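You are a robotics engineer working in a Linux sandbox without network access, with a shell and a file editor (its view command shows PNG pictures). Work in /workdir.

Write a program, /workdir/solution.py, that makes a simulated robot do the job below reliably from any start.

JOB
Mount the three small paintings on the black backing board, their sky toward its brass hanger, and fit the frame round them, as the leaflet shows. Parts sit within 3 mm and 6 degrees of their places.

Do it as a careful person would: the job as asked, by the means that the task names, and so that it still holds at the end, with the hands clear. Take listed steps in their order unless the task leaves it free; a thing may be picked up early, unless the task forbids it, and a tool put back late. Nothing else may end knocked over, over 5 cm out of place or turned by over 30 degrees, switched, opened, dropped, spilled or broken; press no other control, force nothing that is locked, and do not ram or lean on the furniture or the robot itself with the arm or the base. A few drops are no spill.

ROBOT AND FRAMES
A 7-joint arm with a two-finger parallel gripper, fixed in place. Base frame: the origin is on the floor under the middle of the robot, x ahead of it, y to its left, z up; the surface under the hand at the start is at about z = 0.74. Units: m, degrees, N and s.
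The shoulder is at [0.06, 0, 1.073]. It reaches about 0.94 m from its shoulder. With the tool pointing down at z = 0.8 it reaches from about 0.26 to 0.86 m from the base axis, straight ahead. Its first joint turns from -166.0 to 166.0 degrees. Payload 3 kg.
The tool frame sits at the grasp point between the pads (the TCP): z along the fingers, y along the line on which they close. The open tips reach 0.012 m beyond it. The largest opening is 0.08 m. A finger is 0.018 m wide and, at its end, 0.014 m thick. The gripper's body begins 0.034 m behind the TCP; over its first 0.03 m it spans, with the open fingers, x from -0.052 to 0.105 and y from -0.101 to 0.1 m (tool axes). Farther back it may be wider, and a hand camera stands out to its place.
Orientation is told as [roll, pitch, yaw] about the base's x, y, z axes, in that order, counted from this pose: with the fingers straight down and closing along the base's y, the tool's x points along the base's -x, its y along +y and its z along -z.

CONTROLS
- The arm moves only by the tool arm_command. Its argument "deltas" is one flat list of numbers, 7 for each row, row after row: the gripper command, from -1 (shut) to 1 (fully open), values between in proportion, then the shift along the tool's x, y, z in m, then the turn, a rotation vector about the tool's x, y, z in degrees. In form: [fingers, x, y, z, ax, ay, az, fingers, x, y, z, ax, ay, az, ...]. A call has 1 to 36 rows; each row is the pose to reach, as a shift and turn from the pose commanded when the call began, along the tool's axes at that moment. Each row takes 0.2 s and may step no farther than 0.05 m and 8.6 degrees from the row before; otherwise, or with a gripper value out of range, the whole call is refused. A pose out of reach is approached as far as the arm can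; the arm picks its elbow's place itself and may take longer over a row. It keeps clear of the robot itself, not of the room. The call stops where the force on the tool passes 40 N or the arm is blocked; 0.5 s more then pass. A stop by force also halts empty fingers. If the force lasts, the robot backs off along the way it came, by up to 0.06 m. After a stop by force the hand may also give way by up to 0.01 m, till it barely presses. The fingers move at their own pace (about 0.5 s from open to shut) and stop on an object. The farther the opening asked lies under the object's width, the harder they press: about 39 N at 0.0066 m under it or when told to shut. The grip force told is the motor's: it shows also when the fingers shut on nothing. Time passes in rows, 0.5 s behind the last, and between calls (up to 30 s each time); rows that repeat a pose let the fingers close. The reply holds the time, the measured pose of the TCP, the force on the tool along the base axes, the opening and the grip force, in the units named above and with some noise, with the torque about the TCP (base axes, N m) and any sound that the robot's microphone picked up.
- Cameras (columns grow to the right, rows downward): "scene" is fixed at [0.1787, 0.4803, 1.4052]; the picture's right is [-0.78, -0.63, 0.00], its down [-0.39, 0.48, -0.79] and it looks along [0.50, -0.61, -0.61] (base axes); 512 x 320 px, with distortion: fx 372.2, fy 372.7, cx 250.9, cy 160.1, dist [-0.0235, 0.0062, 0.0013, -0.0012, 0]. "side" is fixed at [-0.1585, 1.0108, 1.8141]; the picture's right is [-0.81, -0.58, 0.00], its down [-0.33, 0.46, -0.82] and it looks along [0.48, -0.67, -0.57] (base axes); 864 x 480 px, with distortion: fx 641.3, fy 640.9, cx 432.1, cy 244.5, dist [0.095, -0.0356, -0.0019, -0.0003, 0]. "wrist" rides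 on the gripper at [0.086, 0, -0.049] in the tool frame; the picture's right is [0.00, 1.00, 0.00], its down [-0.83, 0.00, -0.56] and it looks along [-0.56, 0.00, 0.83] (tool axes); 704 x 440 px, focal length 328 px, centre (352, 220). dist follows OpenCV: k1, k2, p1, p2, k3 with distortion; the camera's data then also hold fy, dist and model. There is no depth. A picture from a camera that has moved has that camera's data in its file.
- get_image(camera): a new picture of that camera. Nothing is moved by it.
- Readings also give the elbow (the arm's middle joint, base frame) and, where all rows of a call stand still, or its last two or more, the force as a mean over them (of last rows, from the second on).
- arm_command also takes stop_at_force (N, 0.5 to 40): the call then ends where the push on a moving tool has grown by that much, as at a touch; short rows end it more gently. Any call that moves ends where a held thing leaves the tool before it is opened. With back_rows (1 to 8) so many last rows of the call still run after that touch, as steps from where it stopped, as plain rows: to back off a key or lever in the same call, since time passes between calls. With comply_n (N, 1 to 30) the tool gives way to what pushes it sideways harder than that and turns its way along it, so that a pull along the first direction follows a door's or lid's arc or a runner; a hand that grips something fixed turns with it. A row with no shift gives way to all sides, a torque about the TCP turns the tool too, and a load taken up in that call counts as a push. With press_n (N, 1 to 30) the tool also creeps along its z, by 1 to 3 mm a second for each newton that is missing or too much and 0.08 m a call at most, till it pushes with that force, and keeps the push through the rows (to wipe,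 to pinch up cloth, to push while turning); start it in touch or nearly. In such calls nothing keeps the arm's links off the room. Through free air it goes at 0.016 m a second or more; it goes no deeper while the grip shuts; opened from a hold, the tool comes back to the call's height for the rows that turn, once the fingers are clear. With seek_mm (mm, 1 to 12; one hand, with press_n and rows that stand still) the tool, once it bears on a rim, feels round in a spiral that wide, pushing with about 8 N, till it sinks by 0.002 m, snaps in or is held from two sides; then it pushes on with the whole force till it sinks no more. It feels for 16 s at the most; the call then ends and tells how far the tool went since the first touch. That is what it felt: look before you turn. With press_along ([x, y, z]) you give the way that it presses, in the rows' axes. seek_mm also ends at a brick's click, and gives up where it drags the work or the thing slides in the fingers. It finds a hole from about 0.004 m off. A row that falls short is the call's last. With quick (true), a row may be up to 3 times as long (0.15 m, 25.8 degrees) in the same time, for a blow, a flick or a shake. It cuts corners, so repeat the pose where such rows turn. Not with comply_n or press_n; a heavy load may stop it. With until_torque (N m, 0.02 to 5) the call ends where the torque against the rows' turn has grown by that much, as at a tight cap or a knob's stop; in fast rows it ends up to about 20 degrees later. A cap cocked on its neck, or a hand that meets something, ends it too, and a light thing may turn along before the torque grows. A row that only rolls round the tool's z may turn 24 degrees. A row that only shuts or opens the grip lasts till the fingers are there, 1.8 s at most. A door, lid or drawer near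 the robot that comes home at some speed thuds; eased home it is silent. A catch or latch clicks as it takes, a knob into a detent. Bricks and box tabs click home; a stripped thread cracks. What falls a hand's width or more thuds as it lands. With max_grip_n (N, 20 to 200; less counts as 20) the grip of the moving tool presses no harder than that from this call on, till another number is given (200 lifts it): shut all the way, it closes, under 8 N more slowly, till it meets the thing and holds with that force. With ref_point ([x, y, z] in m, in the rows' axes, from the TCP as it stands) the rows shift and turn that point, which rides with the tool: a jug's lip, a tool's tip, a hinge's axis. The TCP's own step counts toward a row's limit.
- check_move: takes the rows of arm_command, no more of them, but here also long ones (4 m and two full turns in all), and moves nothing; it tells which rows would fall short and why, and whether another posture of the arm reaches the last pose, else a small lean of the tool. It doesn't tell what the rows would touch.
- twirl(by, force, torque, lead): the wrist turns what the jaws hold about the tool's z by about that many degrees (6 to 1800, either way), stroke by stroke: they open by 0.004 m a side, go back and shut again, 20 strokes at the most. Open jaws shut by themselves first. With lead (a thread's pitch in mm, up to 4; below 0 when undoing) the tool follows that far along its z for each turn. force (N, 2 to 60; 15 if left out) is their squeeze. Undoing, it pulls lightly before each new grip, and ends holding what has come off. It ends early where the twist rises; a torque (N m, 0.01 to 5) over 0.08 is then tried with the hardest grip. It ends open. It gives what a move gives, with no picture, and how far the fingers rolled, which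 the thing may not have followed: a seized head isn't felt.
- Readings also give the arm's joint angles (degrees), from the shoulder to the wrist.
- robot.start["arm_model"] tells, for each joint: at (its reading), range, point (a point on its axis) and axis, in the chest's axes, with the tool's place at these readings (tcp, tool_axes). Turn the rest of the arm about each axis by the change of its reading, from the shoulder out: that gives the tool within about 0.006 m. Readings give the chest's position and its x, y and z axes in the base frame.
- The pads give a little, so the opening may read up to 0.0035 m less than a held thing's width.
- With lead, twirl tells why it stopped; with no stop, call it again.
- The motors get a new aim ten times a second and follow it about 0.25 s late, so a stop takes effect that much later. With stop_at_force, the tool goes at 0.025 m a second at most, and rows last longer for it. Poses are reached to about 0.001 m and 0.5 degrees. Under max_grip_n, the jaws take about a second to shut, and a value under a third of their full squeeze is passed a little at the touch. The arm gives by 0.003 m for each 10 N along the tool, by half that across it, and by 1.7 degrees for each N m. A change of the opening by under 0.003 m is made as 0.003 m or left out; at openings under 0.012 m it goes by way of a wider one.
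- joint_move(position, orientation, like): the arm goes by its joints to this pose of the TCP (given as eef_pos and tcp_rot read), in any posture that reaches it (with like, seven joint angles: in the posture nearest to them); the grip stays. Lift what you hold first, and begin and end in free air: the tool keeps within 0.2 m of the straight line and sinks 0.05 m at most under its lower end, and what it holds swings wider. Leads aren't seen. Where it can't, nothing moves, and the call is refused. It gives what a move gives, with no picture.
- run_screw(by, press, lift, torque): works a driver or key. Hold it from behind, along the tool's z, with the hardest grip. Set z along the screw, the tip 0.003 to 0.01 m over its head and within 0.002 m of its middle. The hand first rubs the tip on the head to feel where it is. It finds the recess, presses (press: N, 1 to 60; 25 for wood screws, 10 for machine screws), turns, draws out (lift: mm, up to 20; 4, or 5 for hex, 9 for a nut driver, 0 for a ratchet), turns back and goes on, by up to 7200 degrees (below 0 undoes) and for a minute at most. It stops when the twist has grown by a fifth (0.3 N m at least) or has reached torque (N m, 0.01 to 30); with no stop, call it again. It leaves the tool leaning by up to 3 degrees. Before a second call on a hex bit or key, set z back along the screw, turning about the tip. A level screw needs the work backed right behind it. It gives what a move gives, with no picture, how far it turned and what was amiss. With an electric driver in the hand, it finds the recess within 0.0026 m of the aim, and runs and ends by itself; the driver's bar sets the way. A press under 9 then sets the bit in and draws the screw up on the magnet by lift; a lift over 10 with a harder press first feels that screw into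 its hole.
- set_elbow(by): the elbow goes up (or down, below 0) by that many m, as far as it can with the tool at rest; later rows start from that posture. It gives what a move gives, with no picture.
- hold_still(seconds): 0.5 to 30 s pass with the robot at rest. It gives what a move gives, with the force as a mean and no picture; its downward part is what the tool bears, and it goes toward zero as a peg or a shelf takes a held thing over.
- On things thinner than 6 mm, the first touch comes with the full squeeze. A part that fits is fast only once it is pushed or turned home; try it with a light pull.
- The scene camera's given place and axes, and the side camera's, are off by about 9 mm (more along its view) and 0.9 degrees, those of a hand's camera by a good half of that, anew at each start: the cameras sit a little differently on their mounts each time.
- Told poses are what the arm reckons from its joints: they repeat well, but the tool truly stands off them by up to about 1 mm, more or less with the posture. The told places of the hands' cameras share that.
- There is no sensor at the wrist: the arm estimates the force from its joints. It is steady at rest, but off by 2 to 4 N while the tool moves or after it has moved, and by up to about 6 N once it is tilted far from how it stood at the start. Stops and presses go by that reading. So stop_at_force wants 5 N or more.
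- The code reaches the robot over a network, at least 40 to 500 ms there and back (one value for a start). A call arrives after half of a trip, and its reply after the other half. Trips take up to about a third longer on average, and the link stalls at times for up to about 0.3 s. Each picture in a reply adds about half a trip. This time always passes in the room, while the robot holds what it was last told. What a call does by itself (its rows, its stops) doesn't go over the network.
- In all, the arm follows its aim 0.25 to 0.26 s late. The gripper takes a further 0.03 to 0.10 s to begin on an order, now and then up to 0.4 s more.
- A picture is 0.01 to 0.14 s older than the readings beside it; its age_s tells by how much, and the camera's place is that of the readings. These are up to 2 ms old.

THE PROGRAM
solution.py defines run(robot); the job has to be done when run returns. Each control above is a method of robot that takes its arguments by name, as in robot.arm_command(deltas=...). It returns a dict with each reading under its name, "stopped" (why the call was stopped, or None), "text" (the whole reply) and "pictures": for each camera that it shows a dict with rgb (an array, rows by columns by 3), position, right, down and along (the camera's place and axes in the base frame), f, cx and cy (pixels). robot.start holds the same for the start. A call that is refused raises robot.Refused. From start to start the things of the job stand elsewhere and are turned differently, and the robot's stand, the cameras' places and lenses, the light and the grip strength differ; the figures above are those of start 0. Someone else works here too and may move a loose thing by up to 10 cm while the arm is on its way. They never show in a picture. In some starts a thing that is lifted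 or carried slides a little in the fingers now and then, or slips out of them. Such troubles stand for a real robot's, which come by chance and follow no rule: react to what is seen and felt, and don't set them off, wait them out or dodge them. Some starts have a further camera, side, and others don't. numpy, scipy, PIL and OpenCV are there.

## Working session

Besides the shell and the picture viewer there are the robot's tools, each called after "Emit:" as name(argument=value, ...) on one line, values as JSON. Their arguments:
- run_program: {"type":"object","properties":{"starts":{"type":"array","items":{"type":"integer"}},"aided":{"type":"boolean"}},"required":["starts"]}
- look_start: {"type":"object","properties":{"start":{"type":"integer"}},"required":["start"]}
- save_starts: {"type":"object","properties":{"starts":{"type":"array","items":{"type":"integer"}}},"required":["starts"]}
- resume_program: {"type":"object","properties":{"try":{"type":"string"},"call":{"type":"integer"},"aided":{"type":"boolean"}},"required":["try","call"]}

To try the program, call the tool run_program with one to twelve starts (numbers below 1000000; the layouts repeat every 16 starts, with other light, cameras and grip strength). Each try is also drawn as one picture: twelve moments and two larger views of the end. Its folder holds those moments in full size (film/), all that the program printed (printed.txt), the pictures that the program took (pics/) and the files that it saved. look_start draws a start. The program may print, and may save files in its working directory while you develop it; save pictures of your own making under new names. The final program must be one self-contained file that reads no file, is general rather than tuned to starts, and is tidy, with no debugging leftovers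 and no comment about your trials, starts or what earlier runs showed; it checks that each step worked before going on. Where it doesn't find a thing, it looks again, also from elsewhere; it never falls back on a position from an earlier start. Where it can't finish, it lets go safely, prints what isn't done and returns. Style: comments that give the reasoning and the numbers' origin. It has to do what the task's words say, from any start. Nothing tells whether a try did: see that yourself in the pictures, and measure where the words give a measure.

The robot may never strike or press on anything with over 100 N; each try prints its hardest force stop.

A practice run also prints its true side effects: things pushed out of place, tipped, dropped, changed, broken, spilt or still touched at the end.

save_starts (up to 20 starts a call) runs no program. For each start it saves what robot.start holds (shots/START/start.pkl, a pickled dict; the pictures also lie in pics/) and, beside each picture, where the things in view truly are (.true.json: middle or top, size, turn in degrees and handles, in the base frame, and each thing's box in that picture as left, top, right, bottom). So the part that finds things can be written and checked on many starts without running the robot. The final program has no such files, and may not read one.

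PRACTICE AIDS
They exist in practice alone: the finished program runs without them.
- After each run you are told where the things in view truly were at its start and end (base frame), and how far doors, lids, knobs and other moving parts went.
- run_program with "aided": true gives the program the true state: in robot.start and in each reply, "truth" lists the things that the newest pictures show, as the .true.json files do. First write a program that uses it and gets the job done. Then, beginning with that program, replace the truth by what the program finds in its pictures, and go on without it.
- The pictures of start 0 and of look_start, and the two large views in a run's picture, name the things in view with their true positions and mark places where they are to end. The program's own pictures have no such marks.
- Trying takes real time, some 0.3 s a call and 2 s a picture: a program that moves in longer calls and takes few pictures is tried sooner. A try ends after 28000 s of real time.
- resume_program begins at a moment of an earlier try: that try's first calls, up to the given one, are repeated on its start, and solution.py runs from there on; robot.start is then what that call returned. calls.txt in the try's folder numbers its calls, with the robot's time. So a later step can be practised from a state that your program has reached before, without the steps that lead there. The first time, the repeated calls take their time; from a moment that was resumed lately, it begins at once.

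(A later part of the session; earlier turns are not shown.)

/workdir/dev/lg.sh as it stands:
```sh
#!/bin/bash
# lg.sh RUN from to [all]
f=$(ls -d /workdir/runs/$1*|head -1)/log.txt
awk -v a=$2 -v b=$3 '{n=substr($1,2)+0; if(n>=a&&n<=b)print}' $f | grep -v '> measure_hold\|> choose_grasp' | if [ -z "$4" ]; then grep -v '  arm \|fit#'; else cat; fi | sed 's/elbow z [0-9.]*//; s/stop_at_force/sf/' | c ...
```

Emit:
run_program(starts=[33,37,38,39])

```text
start 33: the program ran to its end; ended at 782 s after 426 calls; force stops 0; side effects: none; picture: runs/017_start33/film.png
truly, at the start (base frame, m): backing board middle [0.601, -0.144, 0.749], turned -90.0 degrees; lighthouse painting middle [0.588, -0.428, 0.754], turned -120.0 degrees; sunset painting middle [0.725, 0.195, 0.754], turned -96.0 degrees; sailing boat painting middle [0.522, 0.234, 0.754], turned 153.0 degrees; long frame moulding middle [0.497, 0.064, 0.759], turned 168.0 degrees; long frame moulding middle [0.635, -0.345, 0.759], turned 0.0 degrees; short frame moulding middle [0.69, -0.455, 0.759], turned 0.0 degrees; short frame moulding middle [0.485, 0.16, 0.759], turned -1.0 degrees; moulding parts board middle [0.64, -0.41, 0.749], turned -90.0 degrees
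truly, at the end (base frame, m): backing board middle [0.602, -0.145, 0.749], turned -90.0 degrees; lighthouse painting middle [0.591, -0.068, 0.757], turned -90.0 degrees; sunset painting middle [0.591, -0.144, 0.757], turned -89.0 degrees; sailing boat painting middle [0.591, -0.22, 0.757], turned -89.0 degrees; long frame moulding middle [0.52, -0.124, 0.75], turned 91.0 degrees; long frame moulding middle [0.634, -0.269, 0.768], turned 13.0 degrees; short frame moulding middle [0.69, -0.455, 0.759], turned 0.0 degrees; short frame moulding middle [0.485, 0.16, 0.759], turned 0.0 degrees; painting parts board middle [0.64, 0.15, 0.749], turned -90.0 degrees
[52] Setback: the sunset painting has been moved.
[102] Setback: the sailing boat painting slipped out of the fingers.
[158] Setback: the long moulding slipped out of the fingers.
[212] Setback: the long moulding slipped out of the fingers.
[226] Setback: the long moulding lies on its side.
[240] Setback: the long moulding lies on its side.
[266] Setback: the long moulding lies on its side.
[292] Setback: the long moulding lies on its side.
[318] Setback: the long moulding lies on its side.
[344] Setback: the long moulding lies on its side.
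[358] Setback: the long moulding lies on its side.
[384] Setback: the long moulding lies on its side.
[410] Setback: the long moulding lies on its side.
[424] Setback: the long moulding lies on its side.
[426] Not done: the long moulding is not in its place.
[426] Not done: the long moulding is not in its place.
[426] Not done: the short moulding is not in its place.
[426] Not done: the short moulding is not in its place.
[426] time 782 cpu 90

start 37: the program ran to its end; ended at 827 s after 407 calls; force stops 0; side effects: none; picture: runs/017_start37/film.png
truly, at the start (base frame, m): backing board middle [0.71, -0.18, 0.749], turned -90.0 degrees; lighthouse painting middle [0.67, -0.493, 0.754], turned 81.0 degrees; sunset painting middle [0.811, 0.136, 0.754], turned -98.0 degrees; sailing boat painting middle [0.598, 0.088, 0.754], turned 165.0 degrees; long frame moulding middle [0.717, 0.029, 0.759], turned -2.0 degrees; long frame moulding middle [0.735, -0.395, 0.759], turned 0.0 degrees; short frame moulding middle [0.79, -0.505, 0.759], turned 0.0 degrees; short frame moulding middle [0.63, 0.187, 0.759], turned -144.0 degrees; painting parts board middle [0.724, 0.094, 0.749], turned -92.0 degrees
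truly, at the end (base frame, m): backing board middle [0.711, -0.18, 0.749], turned -90.0 degrees; lighthouse painting middle [0.701, -0.104, 0.757], turned -90.0 degrees; sunset painting middle [0.7, -0.18, 0.757], turned -90.0 degrees; sailing boat painting middle [0.7, -0.255, 0.757], turned -90.0 degrees; long frame moulding middle [0.741, -0.18, 0.762], turned 90.0 degrees; long frame moulding middle [0.659, -0.18, 0.762], turned -90.0 degrees; short frame moulding middle [0.79, -0.505, 0.759], turned 0.0 degrees; short frame moulding middle [0.7, -0.053, 0.762], turned -180.0 degrees; painting parts board middle [0.724, 0.094, 0.749], turned -92.0 degrees
[24] Setback: the lighthouse painting has been moved.
[49] Setback: the lighthouse painting slipped out of the fingers.
[262] Setback: the short moulding is out of reach.
[275] Setback: the short moulding is out of reach.
[288] Setback: the short moulding is out of reach.
[301] Setback: the short moulding is out of reach.
[314] Setback: the short moulding is out of reach.
[327] Setback: the short moulding is out of reach.
[340] Setback: the short moulding is out of reach.
[353] Setback: the short moulding is out of reach.
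[366] Setback: the short moulding is out of reach.
[379] Setback: the short moulding is out of reach.
[392] Setback: the short moulding is out of reach.
[405] Setback: the short moulding is out of reach.
[407] Not done: the short moulding is not in its place.
[407] time 827 cpu 108

start 38: the program ran to its end; ended at 428 s after 205 calls; force stops 0; side effects: none; picture: runs/017_start38/film.png
truly, at the start (base frame, m): backing board middle [0.66, -0.13, 0.749], turned -90.0 degrees; lighthouse painting middle [0.591, -0.522, 0.753], turned -153.0 degrees; sunset painting middle [0.758, 0.181, 0.754], turned -97.0 degrees; sailing boat painting middle [0.668, 0.183, 0.754], turned 92.0 degrees; long frame moulding middle [0.666, 0.073, 0.759], turned -1.0 degrees; long frame moulding middle [0.678, -0.334, 0.759], turned 2.0 degrees; short frame moulding middle [0.737, -0.442, 0.759], turned 2.0 degrees; short frame moulding middle [0.575, 0.245, 0.759], turned 75.0 degrees; painting parts board middle [0.672, 0.137, 0.749], turned -91.0 degrees
truly, at the end (base frame, m): backing board middle [0.66, -0.13, 0.749], turned -90.0 degrees; lighthouse painting middle [0.591, -0.522, 0.753], turned -153.0 degrees; sunset painting middle [0.758, 0.181, 0.754], turned -97.0 degrees; sailing boat painting middle [0.668, 0.183, 0.754], turned 92.0 degrees; long frame moulding middle [0.666, 0.073, 0.759], turned -1.0 degrees; long frame moulding middle [0.678, -0.334, 0.759], turned 2.0 degrees; short frame moulding middle [0.737, -0.442, 0.759], turned 2.0 degrees; short frame moulding middle [0.575, 0.245, 0.759], turned 75.0 degrees; painting parts board middle [0.672, 0.137, 0.749], turned -91.0 degrees
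[21] Setback: the lighthouse painting is out of reach.
[35] Setback: the lighthouse painting is out of reach.
[49] Setback: the lighthouse painting is out of reach.
[63] Setback: the lighthouse painting is out of reach.
[77] Setback: the lighthouse painting is out of reach.
[91] Setback: the lighthouse painting is out of reach.
[105] Setback: the lighthouse painting is out of reach.
[119] Setback: the lighthouse painting is out of reach.
[133] Setback: the lighthouse painting is out of reach.
[147] Setback: the lighthouse painting is out of reach.
[161] Setback: the lighthouse painting is out of reach.
[175] Setback: the lighthouse painting is out of reach.
[189] Setback: the lighthouse painting is out of reach.
[203] Setback: the lighthouse painting is out of reach.
[205] Not done: the lighthouse painting is not in its place.
[205] Not done: the sunset painting is not in its place.
[205] Not done: the sailing boat painting is not in its place.
[205] Not done: the long moulding is not in its place.
[205] Not done: the long moulding is not in its place.
[205] Not done: the short moulding is not in its place.
[205] Not done: the short moulding is not in its place.
[205] time 428 cpu 64

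start 39: the program ran to its end; ended at 430 s after 215 calls; force stops 0; side effects: none; picture: runs/017_start39/film.png
truly, at the start (base frame, m): backing board middle [0.61, 0.17, 0.749], turned -90.0 degrees; lighthouse painting middle [0.584, -0.219, 0.754], turned -176.0 degrees; sunset painting middle [0.714, 0.487, 0.754], turned -93.0 degrees; sailing boat painting middle [0.624, 0.483, 0.754], turned 96.0 degrees; long frame moulding middle [0.628, 0.373, 0.759], turned 3.0 degrees; long frame moulding middle [0.635, -0.045, 0.759], turned 0.0 degrees; short frame moulding middle [0.69, -0.155, 0.759], turned 0.0 degrees; short frame moulding middle [0.535, 0.555, 0.757], turned 46.0 degrees; painting parts board middle [0.631, 0.438, 0.749], turned -87.0 degrees
truly, at the end (base frame, m): backing board middle [0.61, 0.17, 0.749], turned -90.0 degrees; lighthouse painting middle [0.586, -0.223, 0.753], turned -174.0 degrees; sunset painting middle [0.714, 0.487, 0.754], turned -93.0 degrees; sailing boat painting middle [0.624, 0.483, 0.754], turned 96.0 degrees; long frame moulding middle [0.628, 0.373, 0.759], turned 3.0 degrees; long frame moulding middle [0.635, -0.045, 0.759], turned 0.0 degrees; short frame moulding middle [0.69, -0.155, 0.759], turned 0.0 degrees; short frame moulding middle [0.535, 0.555, 0.757], turned 46.0 degrees; moulding parts board middle [0.64, -0.11, 0.749], turned -90.0 degrees
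[29] Setback: the lighthouse painting slipped out of the fingers.
[45] Setback: the lighthouse painting is out of reach.
[59] Setback: the lighthouse painting is out of reach.
[73] Setback: the lighthouse painting is out of reach.
[87] Setback: the lighthouse painting is out of reach.
[101] Setback: the lighthouse painting is out of reach.
[115] Setback: the lighthouse painting is out of reach.
[129] Setback: the lighthouse painting is out of reach.
[143] Setback: the lighthouse painting is out of reach.
[157] Setback: the lighthouse painting is out of reach.
[171] Setback: the lighthouse painting is out of reach.
[185] Setback: the lighthouse painting is out of reach.
[199] Setback: the lighthouse painting is out of reach.
[213] Setback: the lighthouse painting is out of reach.
[215] Not done: the lighthouse painting is not in its place.
[215] Not done: the sunset painting is not in its place.
[215] Not done: the sailing boat painting is not in its place.
[215] Not done: the long moulding is not in its place.
[215] Not done: the long moulding is not in its place.
[215] Not done: the short moulding is not in its place.
[215] Not done: the short moulding is not in its place.
[215] time 430 cpu 59
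```

```bash
cd /workdir; dev/lg.sh 017_start38 16 22 all | cut -c1-330 | tail -12;  dev/lg.sh 017_start39 24 46 all | grep -v 'fit#' | cut -c1-200; dev/lg.sh 017_start37 257 262 all | cut -c1-330 | tail -8
```

```text
[16 t40]     fit#46 short  [14, 16] 0.91 50 (573.7,243.5,748.5) y74.7 t1.3 d [-0.4  0.5  1.4] [ 1.1  0.7 -0.4]
[16 t40]     fit#55 short  [14, 16] 0.81 58 (739.7,-443.9,744.1) y2.5 t3.6 d [ 1.6 -1.4 -2.4] [-1.6 -1.   0.1]
[16 t40] < survey lighth(592.2,-520.8,745.2) y-153.7 t7.2; sunset(757.0,180.1,748.7) y-95.9 t3.2; sailin(666.2,181.1,750.9) y91.7 t0.5; long m(678.9,-334.0,746.8) y2.1 t0
[17 t44]   arm 2  [0.576, 0.1201, 1.1451] [-0.2, 16.1, 12.9] F [0.6, -1.8, 0.1] gap 0.0801   
[17 t44] > examine lighthouse painting
[18 t50]   arm 26  [0.5273, -0.5228, 0.8836] [0.1, -3.9, -48.0] F [2.0, -0.8, -1.8] gap 0.0801   
[20 t53]   arm 9  [0.5591, -0.4275, 0.8883] [-0.1, 28.1, -40.7] F [-0.2, -2.1, -1.8] gap 0.0801   
[21 t53]     fit#57 lighth [19, 21] 0.98 123 (592.5,-521.0,744.5) y-153.1 t7.7 d [-0.1 -0.  -0.1] [-0.2  0.2  0.1]
[21 t53] > take 0
[21 t53] PRINT Setback: the lighthouse painting is out of reach.
[22 t54]   arm 2  [0.5592, -0.4275, 0.8884] [-0.1, 28.1, -40.7] F [0.1, -2.1, -1.9] gap 0.0801   
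[22 t54] > inspect 0
[25 t56]   arm 2  [0.5765, -0.2209, 0.8109] [0.3, 0.0, 4.2] F [1.2, -1.6, -0.6] gap 0.0619   
[26 t57]   arm 3  [0.5764, -0.2209, 0.7829] [0.1, -0.3, 4.7] F [0.4, -0.8, 0.7] gap 0.0619   
[27 t59]   arm 8 {'sf': 8} [0.577, -0.2207, 0.7613] [0.1, -0.3, 4.7] F [0.6, -0.6, 0.8] gap 0.0619   
[28 t60]   arm 2  [0.577, -0.2207, 0.7613] [0.1, -0.3, 4.7] F [0.6, -0.6, 1.0] gap 0.0494   
[29 t62]   arm 5  [0.5773, -0.2212, 0.8048] [0.1, -0.3, 4.8] F [0.6, -0.2, 0.1] gap 0.0095 stopped in row 5: the held thing left the tool; the commanded pose is now the m
[29 t62] PRINT Setback: the lighthouse painting slipped out of the fingers.
[30 t63]   arm 2  [0.5772, -0.2212, 0.8048] [0.1, -0.3, 4.8] F [0.6, -0.2, 0.2] gap 0.0141   
[31 t64]   arm 4  [0.5772, -0.2215, 0.8544] [0.1, -0.3, 4.8] F [-0.9, 0.7, -0.5] gap 0.0141   
[32 t66]   arm 2  [0.5772, -0.2215, 0.8543] [0.1, -0.3, 4.8] F [-0.9, 0.7, -0.5] gap 0.08   
[32 t66] > inspect 0
[33 t69]   arm 13  [0.5545, 0.0991, 0.9092] [0.0, -4.1, 11.4] F [1.3, -0.1, -1.0] gap 0.08   
[35 t71]   arm 9  [0.607, 0.2369, 0.9201] [-0.2, 27.8, 23.2] F [0.2, -0.1, -0.4] gap 0.08   
[36 t71] < inspect [] board (600.7,169.0,740.0) y-89.9 t0.0
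[36 t71] > do_step 0
[36 t71] > survey lighthouse painting
[37 t75]   arm 16  [0.5271, -0.0849, 1.1452] [0.2, 15.9, -10.3] F [0.1, 0.0, -1.4] gap 0.08   
[39 t80]   arm 18  [0.5438, 0.3854, 1.1444] [0.0, 16.2, 38.5] F [-0.2, -0.7, 0.0] gap 0.08   
[40 t80] < survey lighth(586.9,-222.4,747.4) y-173.5 t11.8; sunset(715.9,486.5,745.6) y-93.2 t0.7; sailin(624.6,481.6,747.7) y95.6 t0.8; long m(637.3,-45.6,744.6) y0.1 t1
[41 t84]   arm 2  [0.5439, 0.3853, 1.1445] [0.0, 16.2, 38.5] F [-0.3, -0.7, -0.1] gap 0.08   
[41 t84] > examine lighthouse painting
[42 t90]   arm 25  [0.526, -0.2485, 0.8855] [0.4, -3.9, -28.1] F [-0.6, 1.1, -0.5] gap 0.08   
[44 t92]   arm 9  [0.6337, -0.1868, 0.8908] [-0.1, 28.0, -18.2] F [0.4, 0.2, 0.9] gap 0.08   
[45 t92] > take 0
[45 t92] PRINT Setback: the lighthouse painting is out of reach.
[46 t94]   arm 2  [0.6336, -0.187, 0.8907] [-0.1, 28.0, -18.2] F [0.4, 0.2, 0.8] gap 0.08   
[46 t94] > inspect 0
[259 t469] > examine short moulding
[260 t473]   arm 15  [0.6918, -0.4936, 0.8911] [-0.2, -3.8, -38.0] F [0.9, 1.3, 1.4] gap 0.0798   
[262 t473]     fit#304 short  [261, 262] 0.96 172 (790.1,-506.2,744.5) y0.3 t1.1 d [ 0.5 -0.2 -0.5] [ 0.1 -0.2  0.1]
[262 t473]     fit#313 short  [261, 262] 0.31 43 (845.5,-411.4,759.7) y-78.6 t88.2 d [3.2 0.4 0.4] [ 0.2 -8.8  6.3]
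[262 t473]     fit#322 short  [261, 262] 0.44 61 (863.6,-424.7,772.1) y85.0 t163.6 d [-0.1 -1.  -0.1] [ 3.2 -1.1  2.3]
[262 t473]     fit#331 short  [261, 262] 0.36 39 (858.7,-445.0,756.6) y-92.4 t105.3 d [ 0.9 -0.8  0.9] [-2.8 -3.5  0.1]
[262 t473] > take 6
[262 t473] PRINT Setback: the short moulding is out of reach.
```

```bash
cd /workdir && for r in "98 102" "153 158" "206 212"; do dev/lg.sh 017_start33 $r all | grep -v 'fit#' | cut -c1-200; done; dev/lg.sh 017_start37 44 49 all | grep -v 'fit#' | cut -c1-200
```

```text
[98 t183]   arm 2  [0.5296, 0.2323, 0.8111] [-0.2, 0.3, 153.0] F [-1.1, 1.0, 1.2] gap 0.0619   
[99 t184]   arm 3  [0.5282, 0.2301, 0.7834] [0.2, 0.0, 153.0] F [-2.2, 2.0, -0.2] gap 0.0619   
[100 t186]   arm 8 {'sf': 8} [0.5291, 0.2302, 0.7616] [0.2, 0.0, 153.1] F [-0.4, -0.1, 0.3] gap 0.0619   
[101 t187]   arm 2  [0.529, 0.23, 0.7616] [0.2, 0.0, 153.1] F [-0.4, -0.2, 0.4] gap 0.0493   
[102 t189]   arm 5  [0.5294, 0.2296, 0.8038] [0.0, 0.2, 153.1] F [0.5, 0.4, -0.7] gap 0.0 stopped in row 4: the held thing left the tool; the commanded pose is now the me
[102 t189] PRINT Setback: the sailing boat painting slipped out of the fingers.
[153 t282]   arm 3  [0.5807, -0.3429, 0.7971] [0.7, 0.0, -0.1] F [-0.4, -0.6, 0.6] gap 0.0323   
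[154 t284]   arm 8 {'sf': 8} [0.5806, -0.3434, 0.7747] [0.7, -0.1, -0.1] F [-0.9, 0.2, 2.1] gap 0.0323   
[155 t285]   arm 2  [0.5807, -0.3433, 0.7748] [0.7, 0.0, -0.1] F [-1.1, -0.1, 2.2] gap 0.0194   
[156 t287]   arm 5  [0.5809, -0.3431, 0.8185] [0.7, 0.0, -0.1] F [0.0, -0.2, -0.9] gap 0.0194   
[157 t287] < measure_hold [-53.4  -1.3  28.3] [ 0.8 -0.1  0.5] part (634.2,-342.3,790.0) y-0.5 t0.2
[157 t287] > mount 3
[158 t289]   arm 23  [0.5979, -0.2952, 0.8192] [0.5, 0.1, 29.5] F [0.4, 0.2, -0.3] gap 0.0 stopped in row 9: the held thing left the tool; the commanded pose is now the m
[158 t289] PRINT Setback: the long moulding slipped out of the fingers.
[206 t371]   arm 22  [0.4898, -0.1727, 0.8189] [1.8, -0.2, 90.1] F [-1.1, 0.3, 0.3] gap 0.0799   
[208 t373]   arm 2  [0.4898, -0.1727, 0.8188] [1.8, -0.2, 90.1] F [-1.1, 0.3, 0.3] gap 0.032   
[209 t374]   arm 3  [0.4891, -0.1729, 0.7908] [0.9, -0.3, 90.1] F [-0.9, -1.0, 0.2] gap 0.032   
[210 t376]   arm 8 {'sf': 8} [0.4895, -0.1734, 0.7687] [0.9, -0.3, 90.1] F [0.1, 2.0, 0.8] gap 0.032   
[211 t378]   arm 2  [0.4894, -0.1732, 0.7686] [0.7, 0.1, 90.1] F [-1.4, 2.4, 0.1] gap 0.0194   
[212 t379]   arm 5  [0.4891, -0.1729, 0.8187] [0.7, 0.2, 90.1] F [-0.9, -0.1, 1.4] gap 0.0 stopped in row 5: the held thing left the tool; the commanded pose is now the m
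[212 t379] PRINT Setback: the long moulding slipped out of the fingers.
[44 t109]   arm 8 {'sf': 8} [0.7064, -0.4483, 0.7621] [-0.3, 7.8, 79.8] F [-0.3, -1.0, 2.1] gap 0.062   
[45 t110]   arm 2  [0.7062, -0.4484, 0.7619] [-0.2, 7.7, 79.8] F [-0.2, -1.0, 2.2] gap 0.0496   
[46 t112]   arm 5  [0.7062, -0.4483, 0.8062] [-0.2, 7.7, 79.8] F [2.0, -0.9, 0.0] gap 0.0496   
[47 t112] < measure_hold [ 8.   0.1 16.1] [-0.4  7.8 -0.1] part (704.3,-456.2,790.1) y80.0 t0.1
[47 t112] > mount 0
[48 t118]   arm 22  [0.7017, -0.2811, 0.8063] [0.1, 7.7, -5.3] F [-0.1, -1.4, 1.4] gap 0.0494   
[49 t120]   arm 22  [0.7006, -0.2366, 0.8069] [0.1, 7.8, -27.9] F [-1.2, -0.2, 0.9] gap 0.0 stopped in row 8: the held thing left the tool; the commanded pose is now the 
[49 t120] PRINT Setback: the lighthouse painting slipped out of the fingers.
```

```bash
cd /workdir && wc -l src/*.py && cat dev/build.sh dev/lg.sh && ls
```

```text
  237 src/a_geometry.py
  321 src/b_vision.py
  163 src/c_arm.py
  483 src/d_job.py
   51 src/z_debug.py
 1255 total
#!/bin/bash
# build.sh [final]
cd /workdir; if [ "$1" = final ]; then cat src/[a-y]_*.py > solution.py; else cat src/[a-z]_*.py > solution.py; fi; python -m py_compile solution.py && wc -l solution.py
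#!/bin/bash
# lg.sh RUN from to [all]
f=$(ls -d /workdir/runs/$1*|head -1)/log.txt
awk -v a=$2 -v b=$3 '{n=substr($1,2)+0; if(n>=a&&n<=b)print}' $f | grep -v '> measure_hold\|> choose_grasp' | if [ -z "$4" ]; then grep -v '  arm \|fit#'; else cat; fi | sed 's/elbow z [0-9.]*//; s/stop_at_force/sf/' | cut -c1-${W:-170}
__pycache__
dev
pics
runs
shots
solution.py
src
start0
```

```bash
cd /workdir && cat src/a_geometry.py src/c_arm.py
```

```text
"""Mount three paintings on a backing board and fit the frame round them.

All measuring is done with the wrist camera. Each thing is a small model of convex solids:
a colour pattern finds it roughly, and a fit of its edges gives its pose to a few tenths of
a millimetre. The camera's own mounting is first calibrated on the backing board. Each part
is measured again in the fingers, in the same picture as the board, before it is lowered.

Poses are 4 x 4 matrices in the base frame. Lengths are in metres, angles in degrees.
"""
import collections
import itertools

import cv2
import numpy as np
from scipy.spatial.transform import Rotation

MM = 0.001
TABLE = 0.74  # height of the table top, from the job sheet
TRAY_TOP = TABLE + 6 * MM


# --------------------------------------------------------------------------- poses

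def shift(x=0.0, y=0.0, z=0.0):
    pose = np.eye(4)
    pose[:3, 3] = x, y, z
    return pose


def turn(axes, angles):
    pose = np.eye(4)
    pose[:3, :3] = Rotation.from_euler(axes, angles, degrees=True).as_matrix()
    return pose


def flat(x, y, z, yaw):
    return shift(x, y, z) @ turn("z", yaw)


def twist(step):
    """The pose for a shift (m) and a rotation vector (rad)."""
    pose = shift(*step[:3])
    pose[:3, :3] = Rotation.from_rotvec(step[3:]).as_matrix()
    return pose


def untwist(pose):
    return np.r_[pose[:3, 3], Rotation.from_matrix(pose[:3, :3]).as_rotvec()]


def apart(a, b):
    """Distance and angle between two poses."""
    step = untwist(inv(a) @ b)
    return np.linalg.norm(step[:3]), np.degrees(np.linalg.norm(step[3:]))


def carry(pose, points):
    return points @ pose[:3, :3].T + pose[:3, 3]


def yaw_of(pose):
    return np.degrees(np.arctan2(pose[1, 0], pose[0, 0]))


def tilt_of(pose):
    return np.degrees(np.arccos(np.clip(pose[2, 2], -1, 1)))


def grid(xs, ys, zs):
    return np.array(list(itertools.product(xs, ys, zs)), float)


inv = np.linalg.inv
UP = np.array([0.0, 0.0, 1.0])
DOWN = np.diag([-1.0, 1.0, -1.0, 1.0])  # the tool's axes at roll = pitch = yaw = 0


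# --------------------------------------------------------------------------- models

class Solid:
    """An upright convex prism, given in mm. `top` and `side` name the colour cues of its faces.

    `creased` tells whether the edges between two visible faces show in a picture.
    """

    def __init__(self, outline, low, high, top, side, creased=True):
        outline = np.array(outline, float) * MM
        along = np.roll(outline, -1, axis=0) - outline
        walls = np.c_[along[:, 1], -along[:, 0], np.zeros(len(along))]
        walls /= np.linalg.norm(walls, axis=1, keepdims=True)
        foot = np.c_[outline, np.full(len(outline), low * MM)]
        head = np.c_[outline, np.full(len(outline), high * MM)]
        self.corners = np.r_[foot, head]
        self.normals = np.r_[walls, [UP, -UP]]
        self.offsets = np.r_[(walls * foot).sum(1), high * MM, -low * MM]
        self.creased, self.height = creased, (high - low) * MM
        self.edges = []  # two ends, then the normal and cue of the faces to the left and right
        for i, wall in enumerate(walls):
            j = (i + 1) % len(walls)
            self.edges += [(head[i], head[j], UP, top, wall, side),
                           (foot[j], foot[i], -UP, side, wall, side),
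                           (foot[j], head[j], wall, side, walls[j], side)]

    def holds(self, points, margin):
        return (points @ self.normals.T < self.offsets + margin).all(-1)

    def hides(self, eye, points):
        """Whether the line of sight to each point passes through the solid."""
        rate = (points - eye) @ self.normals.T
        room = self.offsets - 0.3 * MM - self.normals @ eye  # shrunk: its own edges stay visible
        at = room / np.where(np.abs(rate) < 1e-9, 1e-9, rate)
        enter = np.where(rate <= -1e-9, at, 0).max(1)
        leave = np.where(rate > -1e-9, at, 1).min(1)
        return enter < np.minimum(leave, 1)


class Model:
    """A rigid thing: its solids, points along their edges, and its colour pattern.

    The pattern is a list of (x, y, z, cue, weight) in mm; a negative weight forbids the cue.
    """

    def __init__(self, name, solids, pattern):
        self.name, self.solids, self.pattern = name, solids, pattern
        rows = []
        for solid in solids:
            for a, b, *faces in solid.edges:
                length = np.linalg.norm(b - a)
                # Corners are rounded and blurred, so the points keep 2.5 mm from them. The square
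                # root keeps long edges from outvoting the short ones that fix the lengthwise place.
                spots = np.linspace(2.5 * MM, length - 2.5 * MM, int(1.5 * np.sqrt(length / MM)))
                rows += [(a + (b - a) * s / length, (b - a) / length, length, solid.height,
                          solid.creased, *faces) for s in (spots if length > 0.01 else [length / 2])]
        (self.points, self.tangents, self.spans, self.depths, self.creased,
         normal_a, cue_a, normal_b, cue_b) = map(np.array, zip(*rows))
        self.normals = np.stack([normal_a, normal_b], 1)
        self.cues = np.array([[CUES.index(a), CUES.index(b)] for a, b in zip(cue_a, cue_b)])
        self.corners = np.concatenate([solid.corners for solid in solids])

    def middle(self, pose):
        return carry(pose, self.corners.mean(0))


def occupied(points, things, margin=0.0):
    """Which points lie in the main solid of one of the (model, pose) things."""
    return np.any([model.solids[0].holds(carry(inv(pose), points), margin)
                   for model, pose in things], axis=0)


def box(x, y, length, width):
    return [(x - length / 2, y - width / 2), (x + length / 2, y - width / 2),
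            (x + length / 2, y + width / 2), (x - length / 2, y + width / 2)]


CUES = ["wood", "gilt", "paint", "grey", "black", "tray", "table", "paper",
        "green", "warm", "sky", "sea"]

# Sizes (mm) are those of the edges as the camera sees them; rounding makes them some 0.5 mm
# less than the parts' full sizes. A model's origin is the middle of its underside. Its +y
# points to the hanger (board), the sky (painting) or the gilt inner side (moulding).
PLATE_TOP = 9 * MM
BLOCKS = (-76, 0, 76)
PEG_HEIGHT = 9 * MM  # above the plate; the blocks stand 7 mm high
PEGS = [(x * sx, y * sy) for x, y in ((127, 18), (85, 41)) for sx in (-1, 1) for sy in (-1, 1)]


def board_model():
    plate = Solid(box(0, 0, 274.1, 102), 0.2, 8.4, "black", "black", creased=False)
    blocks = [Solid(box(x, 0, 43.7, 23.7), 8.6, 15.2, "wood", "wood") for x in BLOCKS]
    # A peg is 6 mm thick; its last millimetre is chamfered and hardly shows in the outline.
    octagon = 3.1 * np.array([(np.cos(a), np.sin(a)) for a in np.arange(8) * np.pi / 4])
    pegs = [Solid(octagon + place, 8.7, 17, "wood", "wood", creased=False) for place in PEGS]
    pattern = [(x, y, 9, "black", 1) for x in range(-120, 121, 20) for y in (-30, 30)]
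    pattern += [(x, 0, 9, "black", 2) for x in (-115, -38, 38, 115)]
    pattern += [(x + dx, 0, 15, "wood", 2) for x in BLOCKS for dx in (-14, 0, 14)]
    pattern += [(x, y, 9, "black", -1) for x in range(-120, 121, 40) for y in (-62, 62)]
    pattern += [(x, 62, 3, "gilt", 3) for x in (-7, 7)]  # the brass hanger
    return Model("backing board", [plate] + blocks + pegs, pattern)


def painting_model(name, rows):
    """`rows` is the picture in 10 mm cells, sky first: green, warm, light and dark blue."""
    cue = {"g": "green", "o": "warm", "l": "sky", "d": "sea"}
    pattern = [(10 * i - 30, 20 - 10 * j, 16, cue[cell], 1)
               for j, row in enumerate(rows) for i, cell in enumerate(row) if cell in cue]
    model = Model(name, [Solid(box(0, 0, 69.5, 49.5), 0.5, 16, "paint", "grey")], pattern)
    model.length, model.width, model.height = 70 * MM, 50 * MM, 16 * MM
    model.markings = [(np.array(mark[:3]) * MM, UP, mark[3], True) for mark in pattern]
    return model


def moulding_model(name, length):
    outer, inner = length / 2 - 0.5, length / 2 - 20.1
    body = Solid([(-outer, -9.9), (outer, -9.9), (inner, 9.9), (-inner, 9.9)], 0.5, 25.9,
                 "wood", "wood")
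    gilt_edge = grid((-inner, inner), (3.4,), (25.9,)) * MM
    body.edges.append((*gilt_edge, UP, "gilt", -UP, "wood"))
    xs = np.linspace(-inner, inner, 9)
    pattern = [(x, y, 24, "wood", 1) for x in xs for y in (-6, 0, 6)]
    pattern += [(x, y, 24, "wood", -0.4) for x in xs for y in (-22, 22)]
    pattern += [(s * (inner + 8), 0, 24, "wood", 1) for s in (-1, 1)]
    pattern += [(s * (outer + d), 0, 24, "wood", -1) for s in (-1, 1) for d in (5, 15)]
    model = Model(name, [body], pattern)
    model.length, model.width, model.height = length * MM, 20 * MM, 26 * MM
    # Gilt on one strip and nowhere else tells the top from the three other long faces.
    strips = [(y, z, (0, 0, up)) for y in (-6.3, 6.3) for z, up in ((26, 1), (0, -1))]
    strips += [(10 * side, z, (0, side, 0)) for side in (-1, 1) for z in (5, 21)]
    model.markings = [(np.array([x, y, z]) * MM, normal, "gilt", (y, z) == (6.3, 26))
                      for x in xs for y, z, normal in strips]
    return model


BOARD = board_model()
LIGHTHOUSE = painting_model("lighthouse painting",
                            ["ooo.ooo", "gg..ooo", "ggg..oo", "gggggg.", "ggggggg"])
SUNSET = painting_model("sunset painting",
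                        ["oooooo.", "oooooo.", "ooooooo", "dd...dd", "dd...dd"])
BOAT = painting_model("sailing boat painting",
                      ["lllllll", ".ll.lll", "oll..ll", "dd...dd", "dd...dd"])
LONG = moulding_model("long moulding", 273)
SHORT = moulding_model("short moulding", 101)
PAINTINGS = (LIGHTHOUSE, SUNSET, BOAT)

# The leaflet is an A3 sheet that leans back on a foot, 265 mm high; 20 mm are added at either
# side. Its origin is the middle of its lower edge, and +y points to its back.
LEAFLET = Solid([(0, 0), (193, 0), (125, 265)], -230, 230, "paper", "paper")
LEAFLET_AXES = turn("xz", (90, 90))
LEAFLET_PATTERN = [(x, y, 0, "paper", weight) for x in range(-200, 201, 25)
                   for y, weight in ((10, 1), (-10, -1))]
LEAFLET_PATTERN += [(x, 10, 0, "paper", -2) for x in (-230, 230)]

# The leaflet's steps in their order, each with the part's seat on the board.
STEPS = [(model, flat(x * MM, y * MM, PLATE_TOP, yaw)) for model, x, y, yaw in (
    (LIGHTHOUSE, BLOCKS[0], 0, 0), (SUNSET, BLOCKS[1], 0, 0), (BOAT, BLOCKS[2], 0, 0),
    (LONG, 0, 41, 180), (LONG, 0, -41, 0), (SHORT, -127, 0, -90), (SHORT, 127, 0, 90))]


# --------------------------------------------------------------------------- the arm

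class Trouble(Exception):
    """A step went wrong in a way that a fresh look and another try may mend."""


SHOULDER = np.array([0.06, 0.0, 1.073])
FINGERTIP = 11.5 * MM  # beyond the TCP


def azimuth(point):
    return np.degrees(np.arctan2(point[1], point[0] - SHOULDER[0]))


def wrist_turn(tool):
    """The tool's yaw from the arm's own direction; the last joint allows -119 to 209."""
    _, _, z, w = Rotation.from_matrix((tool @ DOWN)[:3, :3]).as_quat()
    return (2 * np.degrees(np.arctan2(z, w)) - azimuth(tool[:3, 3]) + 135) % 360 - 135


def reachable(tool):
    """A quick test from the arm's build, to sort out poses before check_move is asked.

    The wrist lies 0.207 m behind the TCP and 0.088 m off the tool's axis, and at most 0.719 m
    from the shoulder. Stretched that far the arm is slow to settle, so 12 mm are kept in hand.
    """
    flange = tool[:3, 3] - 0.207 * tool[:3, 2]
    x, y, z = tool[:3, :3].T @ (SHOULDER - flange)
    return (np.hypot(np.hypot(x, y) - 0.088, z) < 0.707 and np.hypot(*flange[:2]) > 0.33
            and -115 < wrist_turn(tool) < 205)


def between(start, goal, shares):
    """Poses on the straight way; the tool turns the way round that the last joint allows."""
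    ends = []
    for pose in (start, goal):
        yaw = wrist_turn(pose) + azimuth(pose[:3, 3])
        ends.append(np.r_[pose[:3, 3], yaw, untwist(turn("z", -yaw) @ pose @ DOWN)[3:]])
    states = [ends[0] + (ends[1] - ends[0]) * share for share in shares]
    return [flat(*state[:4]) @ twist(np.r_[0, 0, 0, state[4:]]) @ DOWN for state in states]


def way_length(start, goal):
    """Distance and angle along the way that between() takes."""
    poses = between(start, goal, np.linspace(0, 1, 5))
    return np.sum([apart(a, b) for a, b in zip(poses, poses[1:])], axis=0)


def aim(target, distance, yaw, down):
    """The tool pose whose camera looks at the target, `down` degrees below the level."""
    tool = turn("yz", (down - 56, yaw)) @ DOWN  # with the fingers upright it looks 56 down
    eye = np.array([0.086, 0, -0.049]) + distance * np.array([-0.56, 0, 0.83])
    return shift(*(np.asarray(target) - carry(tool, eye))) @ tool


def finger_points(gap):
    """Points 3 mm apart on both fingertips, and on the fingers' outer faces."""
    tip = grid(np.linspace(-9, 9, 7), np.linspace(0, 14, 6), (FINGERTIP / MM,))
    back = np.array([(x, 14 + (12 - z) * 0.28, z) for x in (-9, 0, 9) for z in (6, 0, -6, -12)])
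    points = np.r_[tip, back] * MM + (0, gap / 2, 0)
    return np.r_[points, points * (1, -1, 1)]


# The underside of the gripper's body as the job sheet gives it, then the wrist behind it.
BODY = np.r_[grid(np.linspace(-52, 105, 8), np.linspace(-100, 100, 11), (-34,)),
             grid((-52, 105), (-100, 0, 100), (-100,)),
             grid((-65, 0, 65), (-65, 0, 65), (-160, -230))] * MM


class Arm:
    """Moves, grip and pictures, with the latest readings.

    The tool's pose as told with a picture differs from the arm's reading by up to a millimetre,
    depending on the posture. Things are measured in pictures, so `skew` converts to that.
    """

    def __init__(self, robot):
        self.robot, self.grip, self.load = robot, 1.0, None
        self.skew = np.eye(4)
        self.read(robot.start)
        self.command = self.reading
        self.camera = Camera(robot.start["pictures"]["wrist"], self.reading)

    @property
    def tool(self):
        return self.reading @ self.skew

    def read(self, reply):
        self.reading = shift(*reply["eef_pos"]) @ turn("xyz", reply["tcp_rot"]) @ DOWN
        self.gap, self.elbow = reply["finger_gap"], reply["elbow"][2]

    def rows(self, poses):
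        steps = [untwist(inv(self.command) @ pose @ inv(self.skew)) for pose in poses]
        return [float(value) for step in steps
                for value in (self.grip, *step[:3], *np.degrees(step[3:]))]

    def send(self, poses, **options):
        reply = self.robot.arm_command(deltas=self.rows(poses), **options)
        self.read(reply)
        # Rows count from the commanded pose, which the reply doesn't tell. The joints stick within
        # 0.5 mm of it, so it is reckoned here and only drawn gently toward the reading.
        sent = poses[-1] @ inv(self.skew)
        distance, angle = apart(sent, self.reading)
        trust = 1 if reply["stopped"] or distance > 2 * MM or angle > 1.2 else 0.2
        self.command = sent @ twist(trust * untwist(inv(sent) @ self.reading))
        if self.load and self.gap < self.load.width - 4 * MM:
            name, self.load = self.load.name, None
            raise Trouble(f"the {name} slipped out of the fingers")
        return reply["stopped"]

    def can_go(self, *goals):
        """Whether check_move finds the straight ways through these poses in reach."""
        poses = [pose for a, b in zip((self.tool, *goals), goals)
                 for pose in between(a, b, np.linspace(0, 1, 9)[1:])]
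        try:
            return "every row is in reach" in self.robot.check_move(deltas=self.rows(poses))["text"]
        except self.robot.Refused:
            return False

    def raise_elbow(self):
        """The elbow sinks as the wrist turns to and fro, and a low elbow fouls the robot's body."""
        self.read(self.robot.set_elbow(by=0.3))
        self.command = self.reading

    def move(self, goal, retry=True):
        """Through free air, easing in and out; more gently with a part in the fingers."""
        pace = (0.03, 6.5) if self.load else (0.045, 8.0)  # m and degrees a row, at the fastest
        needed = 1.5 * (way_length(self.tool, goal) / pace).max()  # easing peaks at 1.5 x the mean
        calls = int(needed / 32) + 1
        shares = np.linspace(0, 1, int(needed / calls) + 3)[1:]
        for stage in between(self.tool, goal, np.arange(1, calls + 1) / calls):
            poses = between(self.tool, stage, shares ** 2 * (3 - 2 * shares))
            if self.send(poses + [stage]):  # the repeated row lets the arm settle
                raise Trouble("the arm met something on its way")
            distance, angle = apart(self.tool, stage)
            if distance > 6 * MM or angle > 3:
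                if not retry:
                    raise Trouble("a pose was out of reach")
                self.raise_elbow()
                return self.move(goal, False)

    def feel(self, goal, force=8, step=1.5 * MM):
        """Toward the goal until something pushes back with `force` N; tells if it did."""
        count = int(min(apart(self.tool, goal)[0] / step, 35)) + 1
        poses = between(self.tool, goal, np.arange(1, count + 1) / count)
        return bool(self.send(poses, stop_at_force=force))

    def open_to(self, gap):
        self.grip, self.load = float(np.clip(gap / 0.04 - 1, -1, 1)), None
        self.send([self.command @ self.skew] * 2)

    def rise(self, height):
        self.move(shift(z=height) @ self.tool)

    def picture(self):
        return self.robot.get_image(camera="wrist")["pictures"]["wrist"]

    def look(self):
        view = View(self.camera, self.picture(), self.gap)
        self.skew = inv(self.reading) @ view.tool
        return view
```

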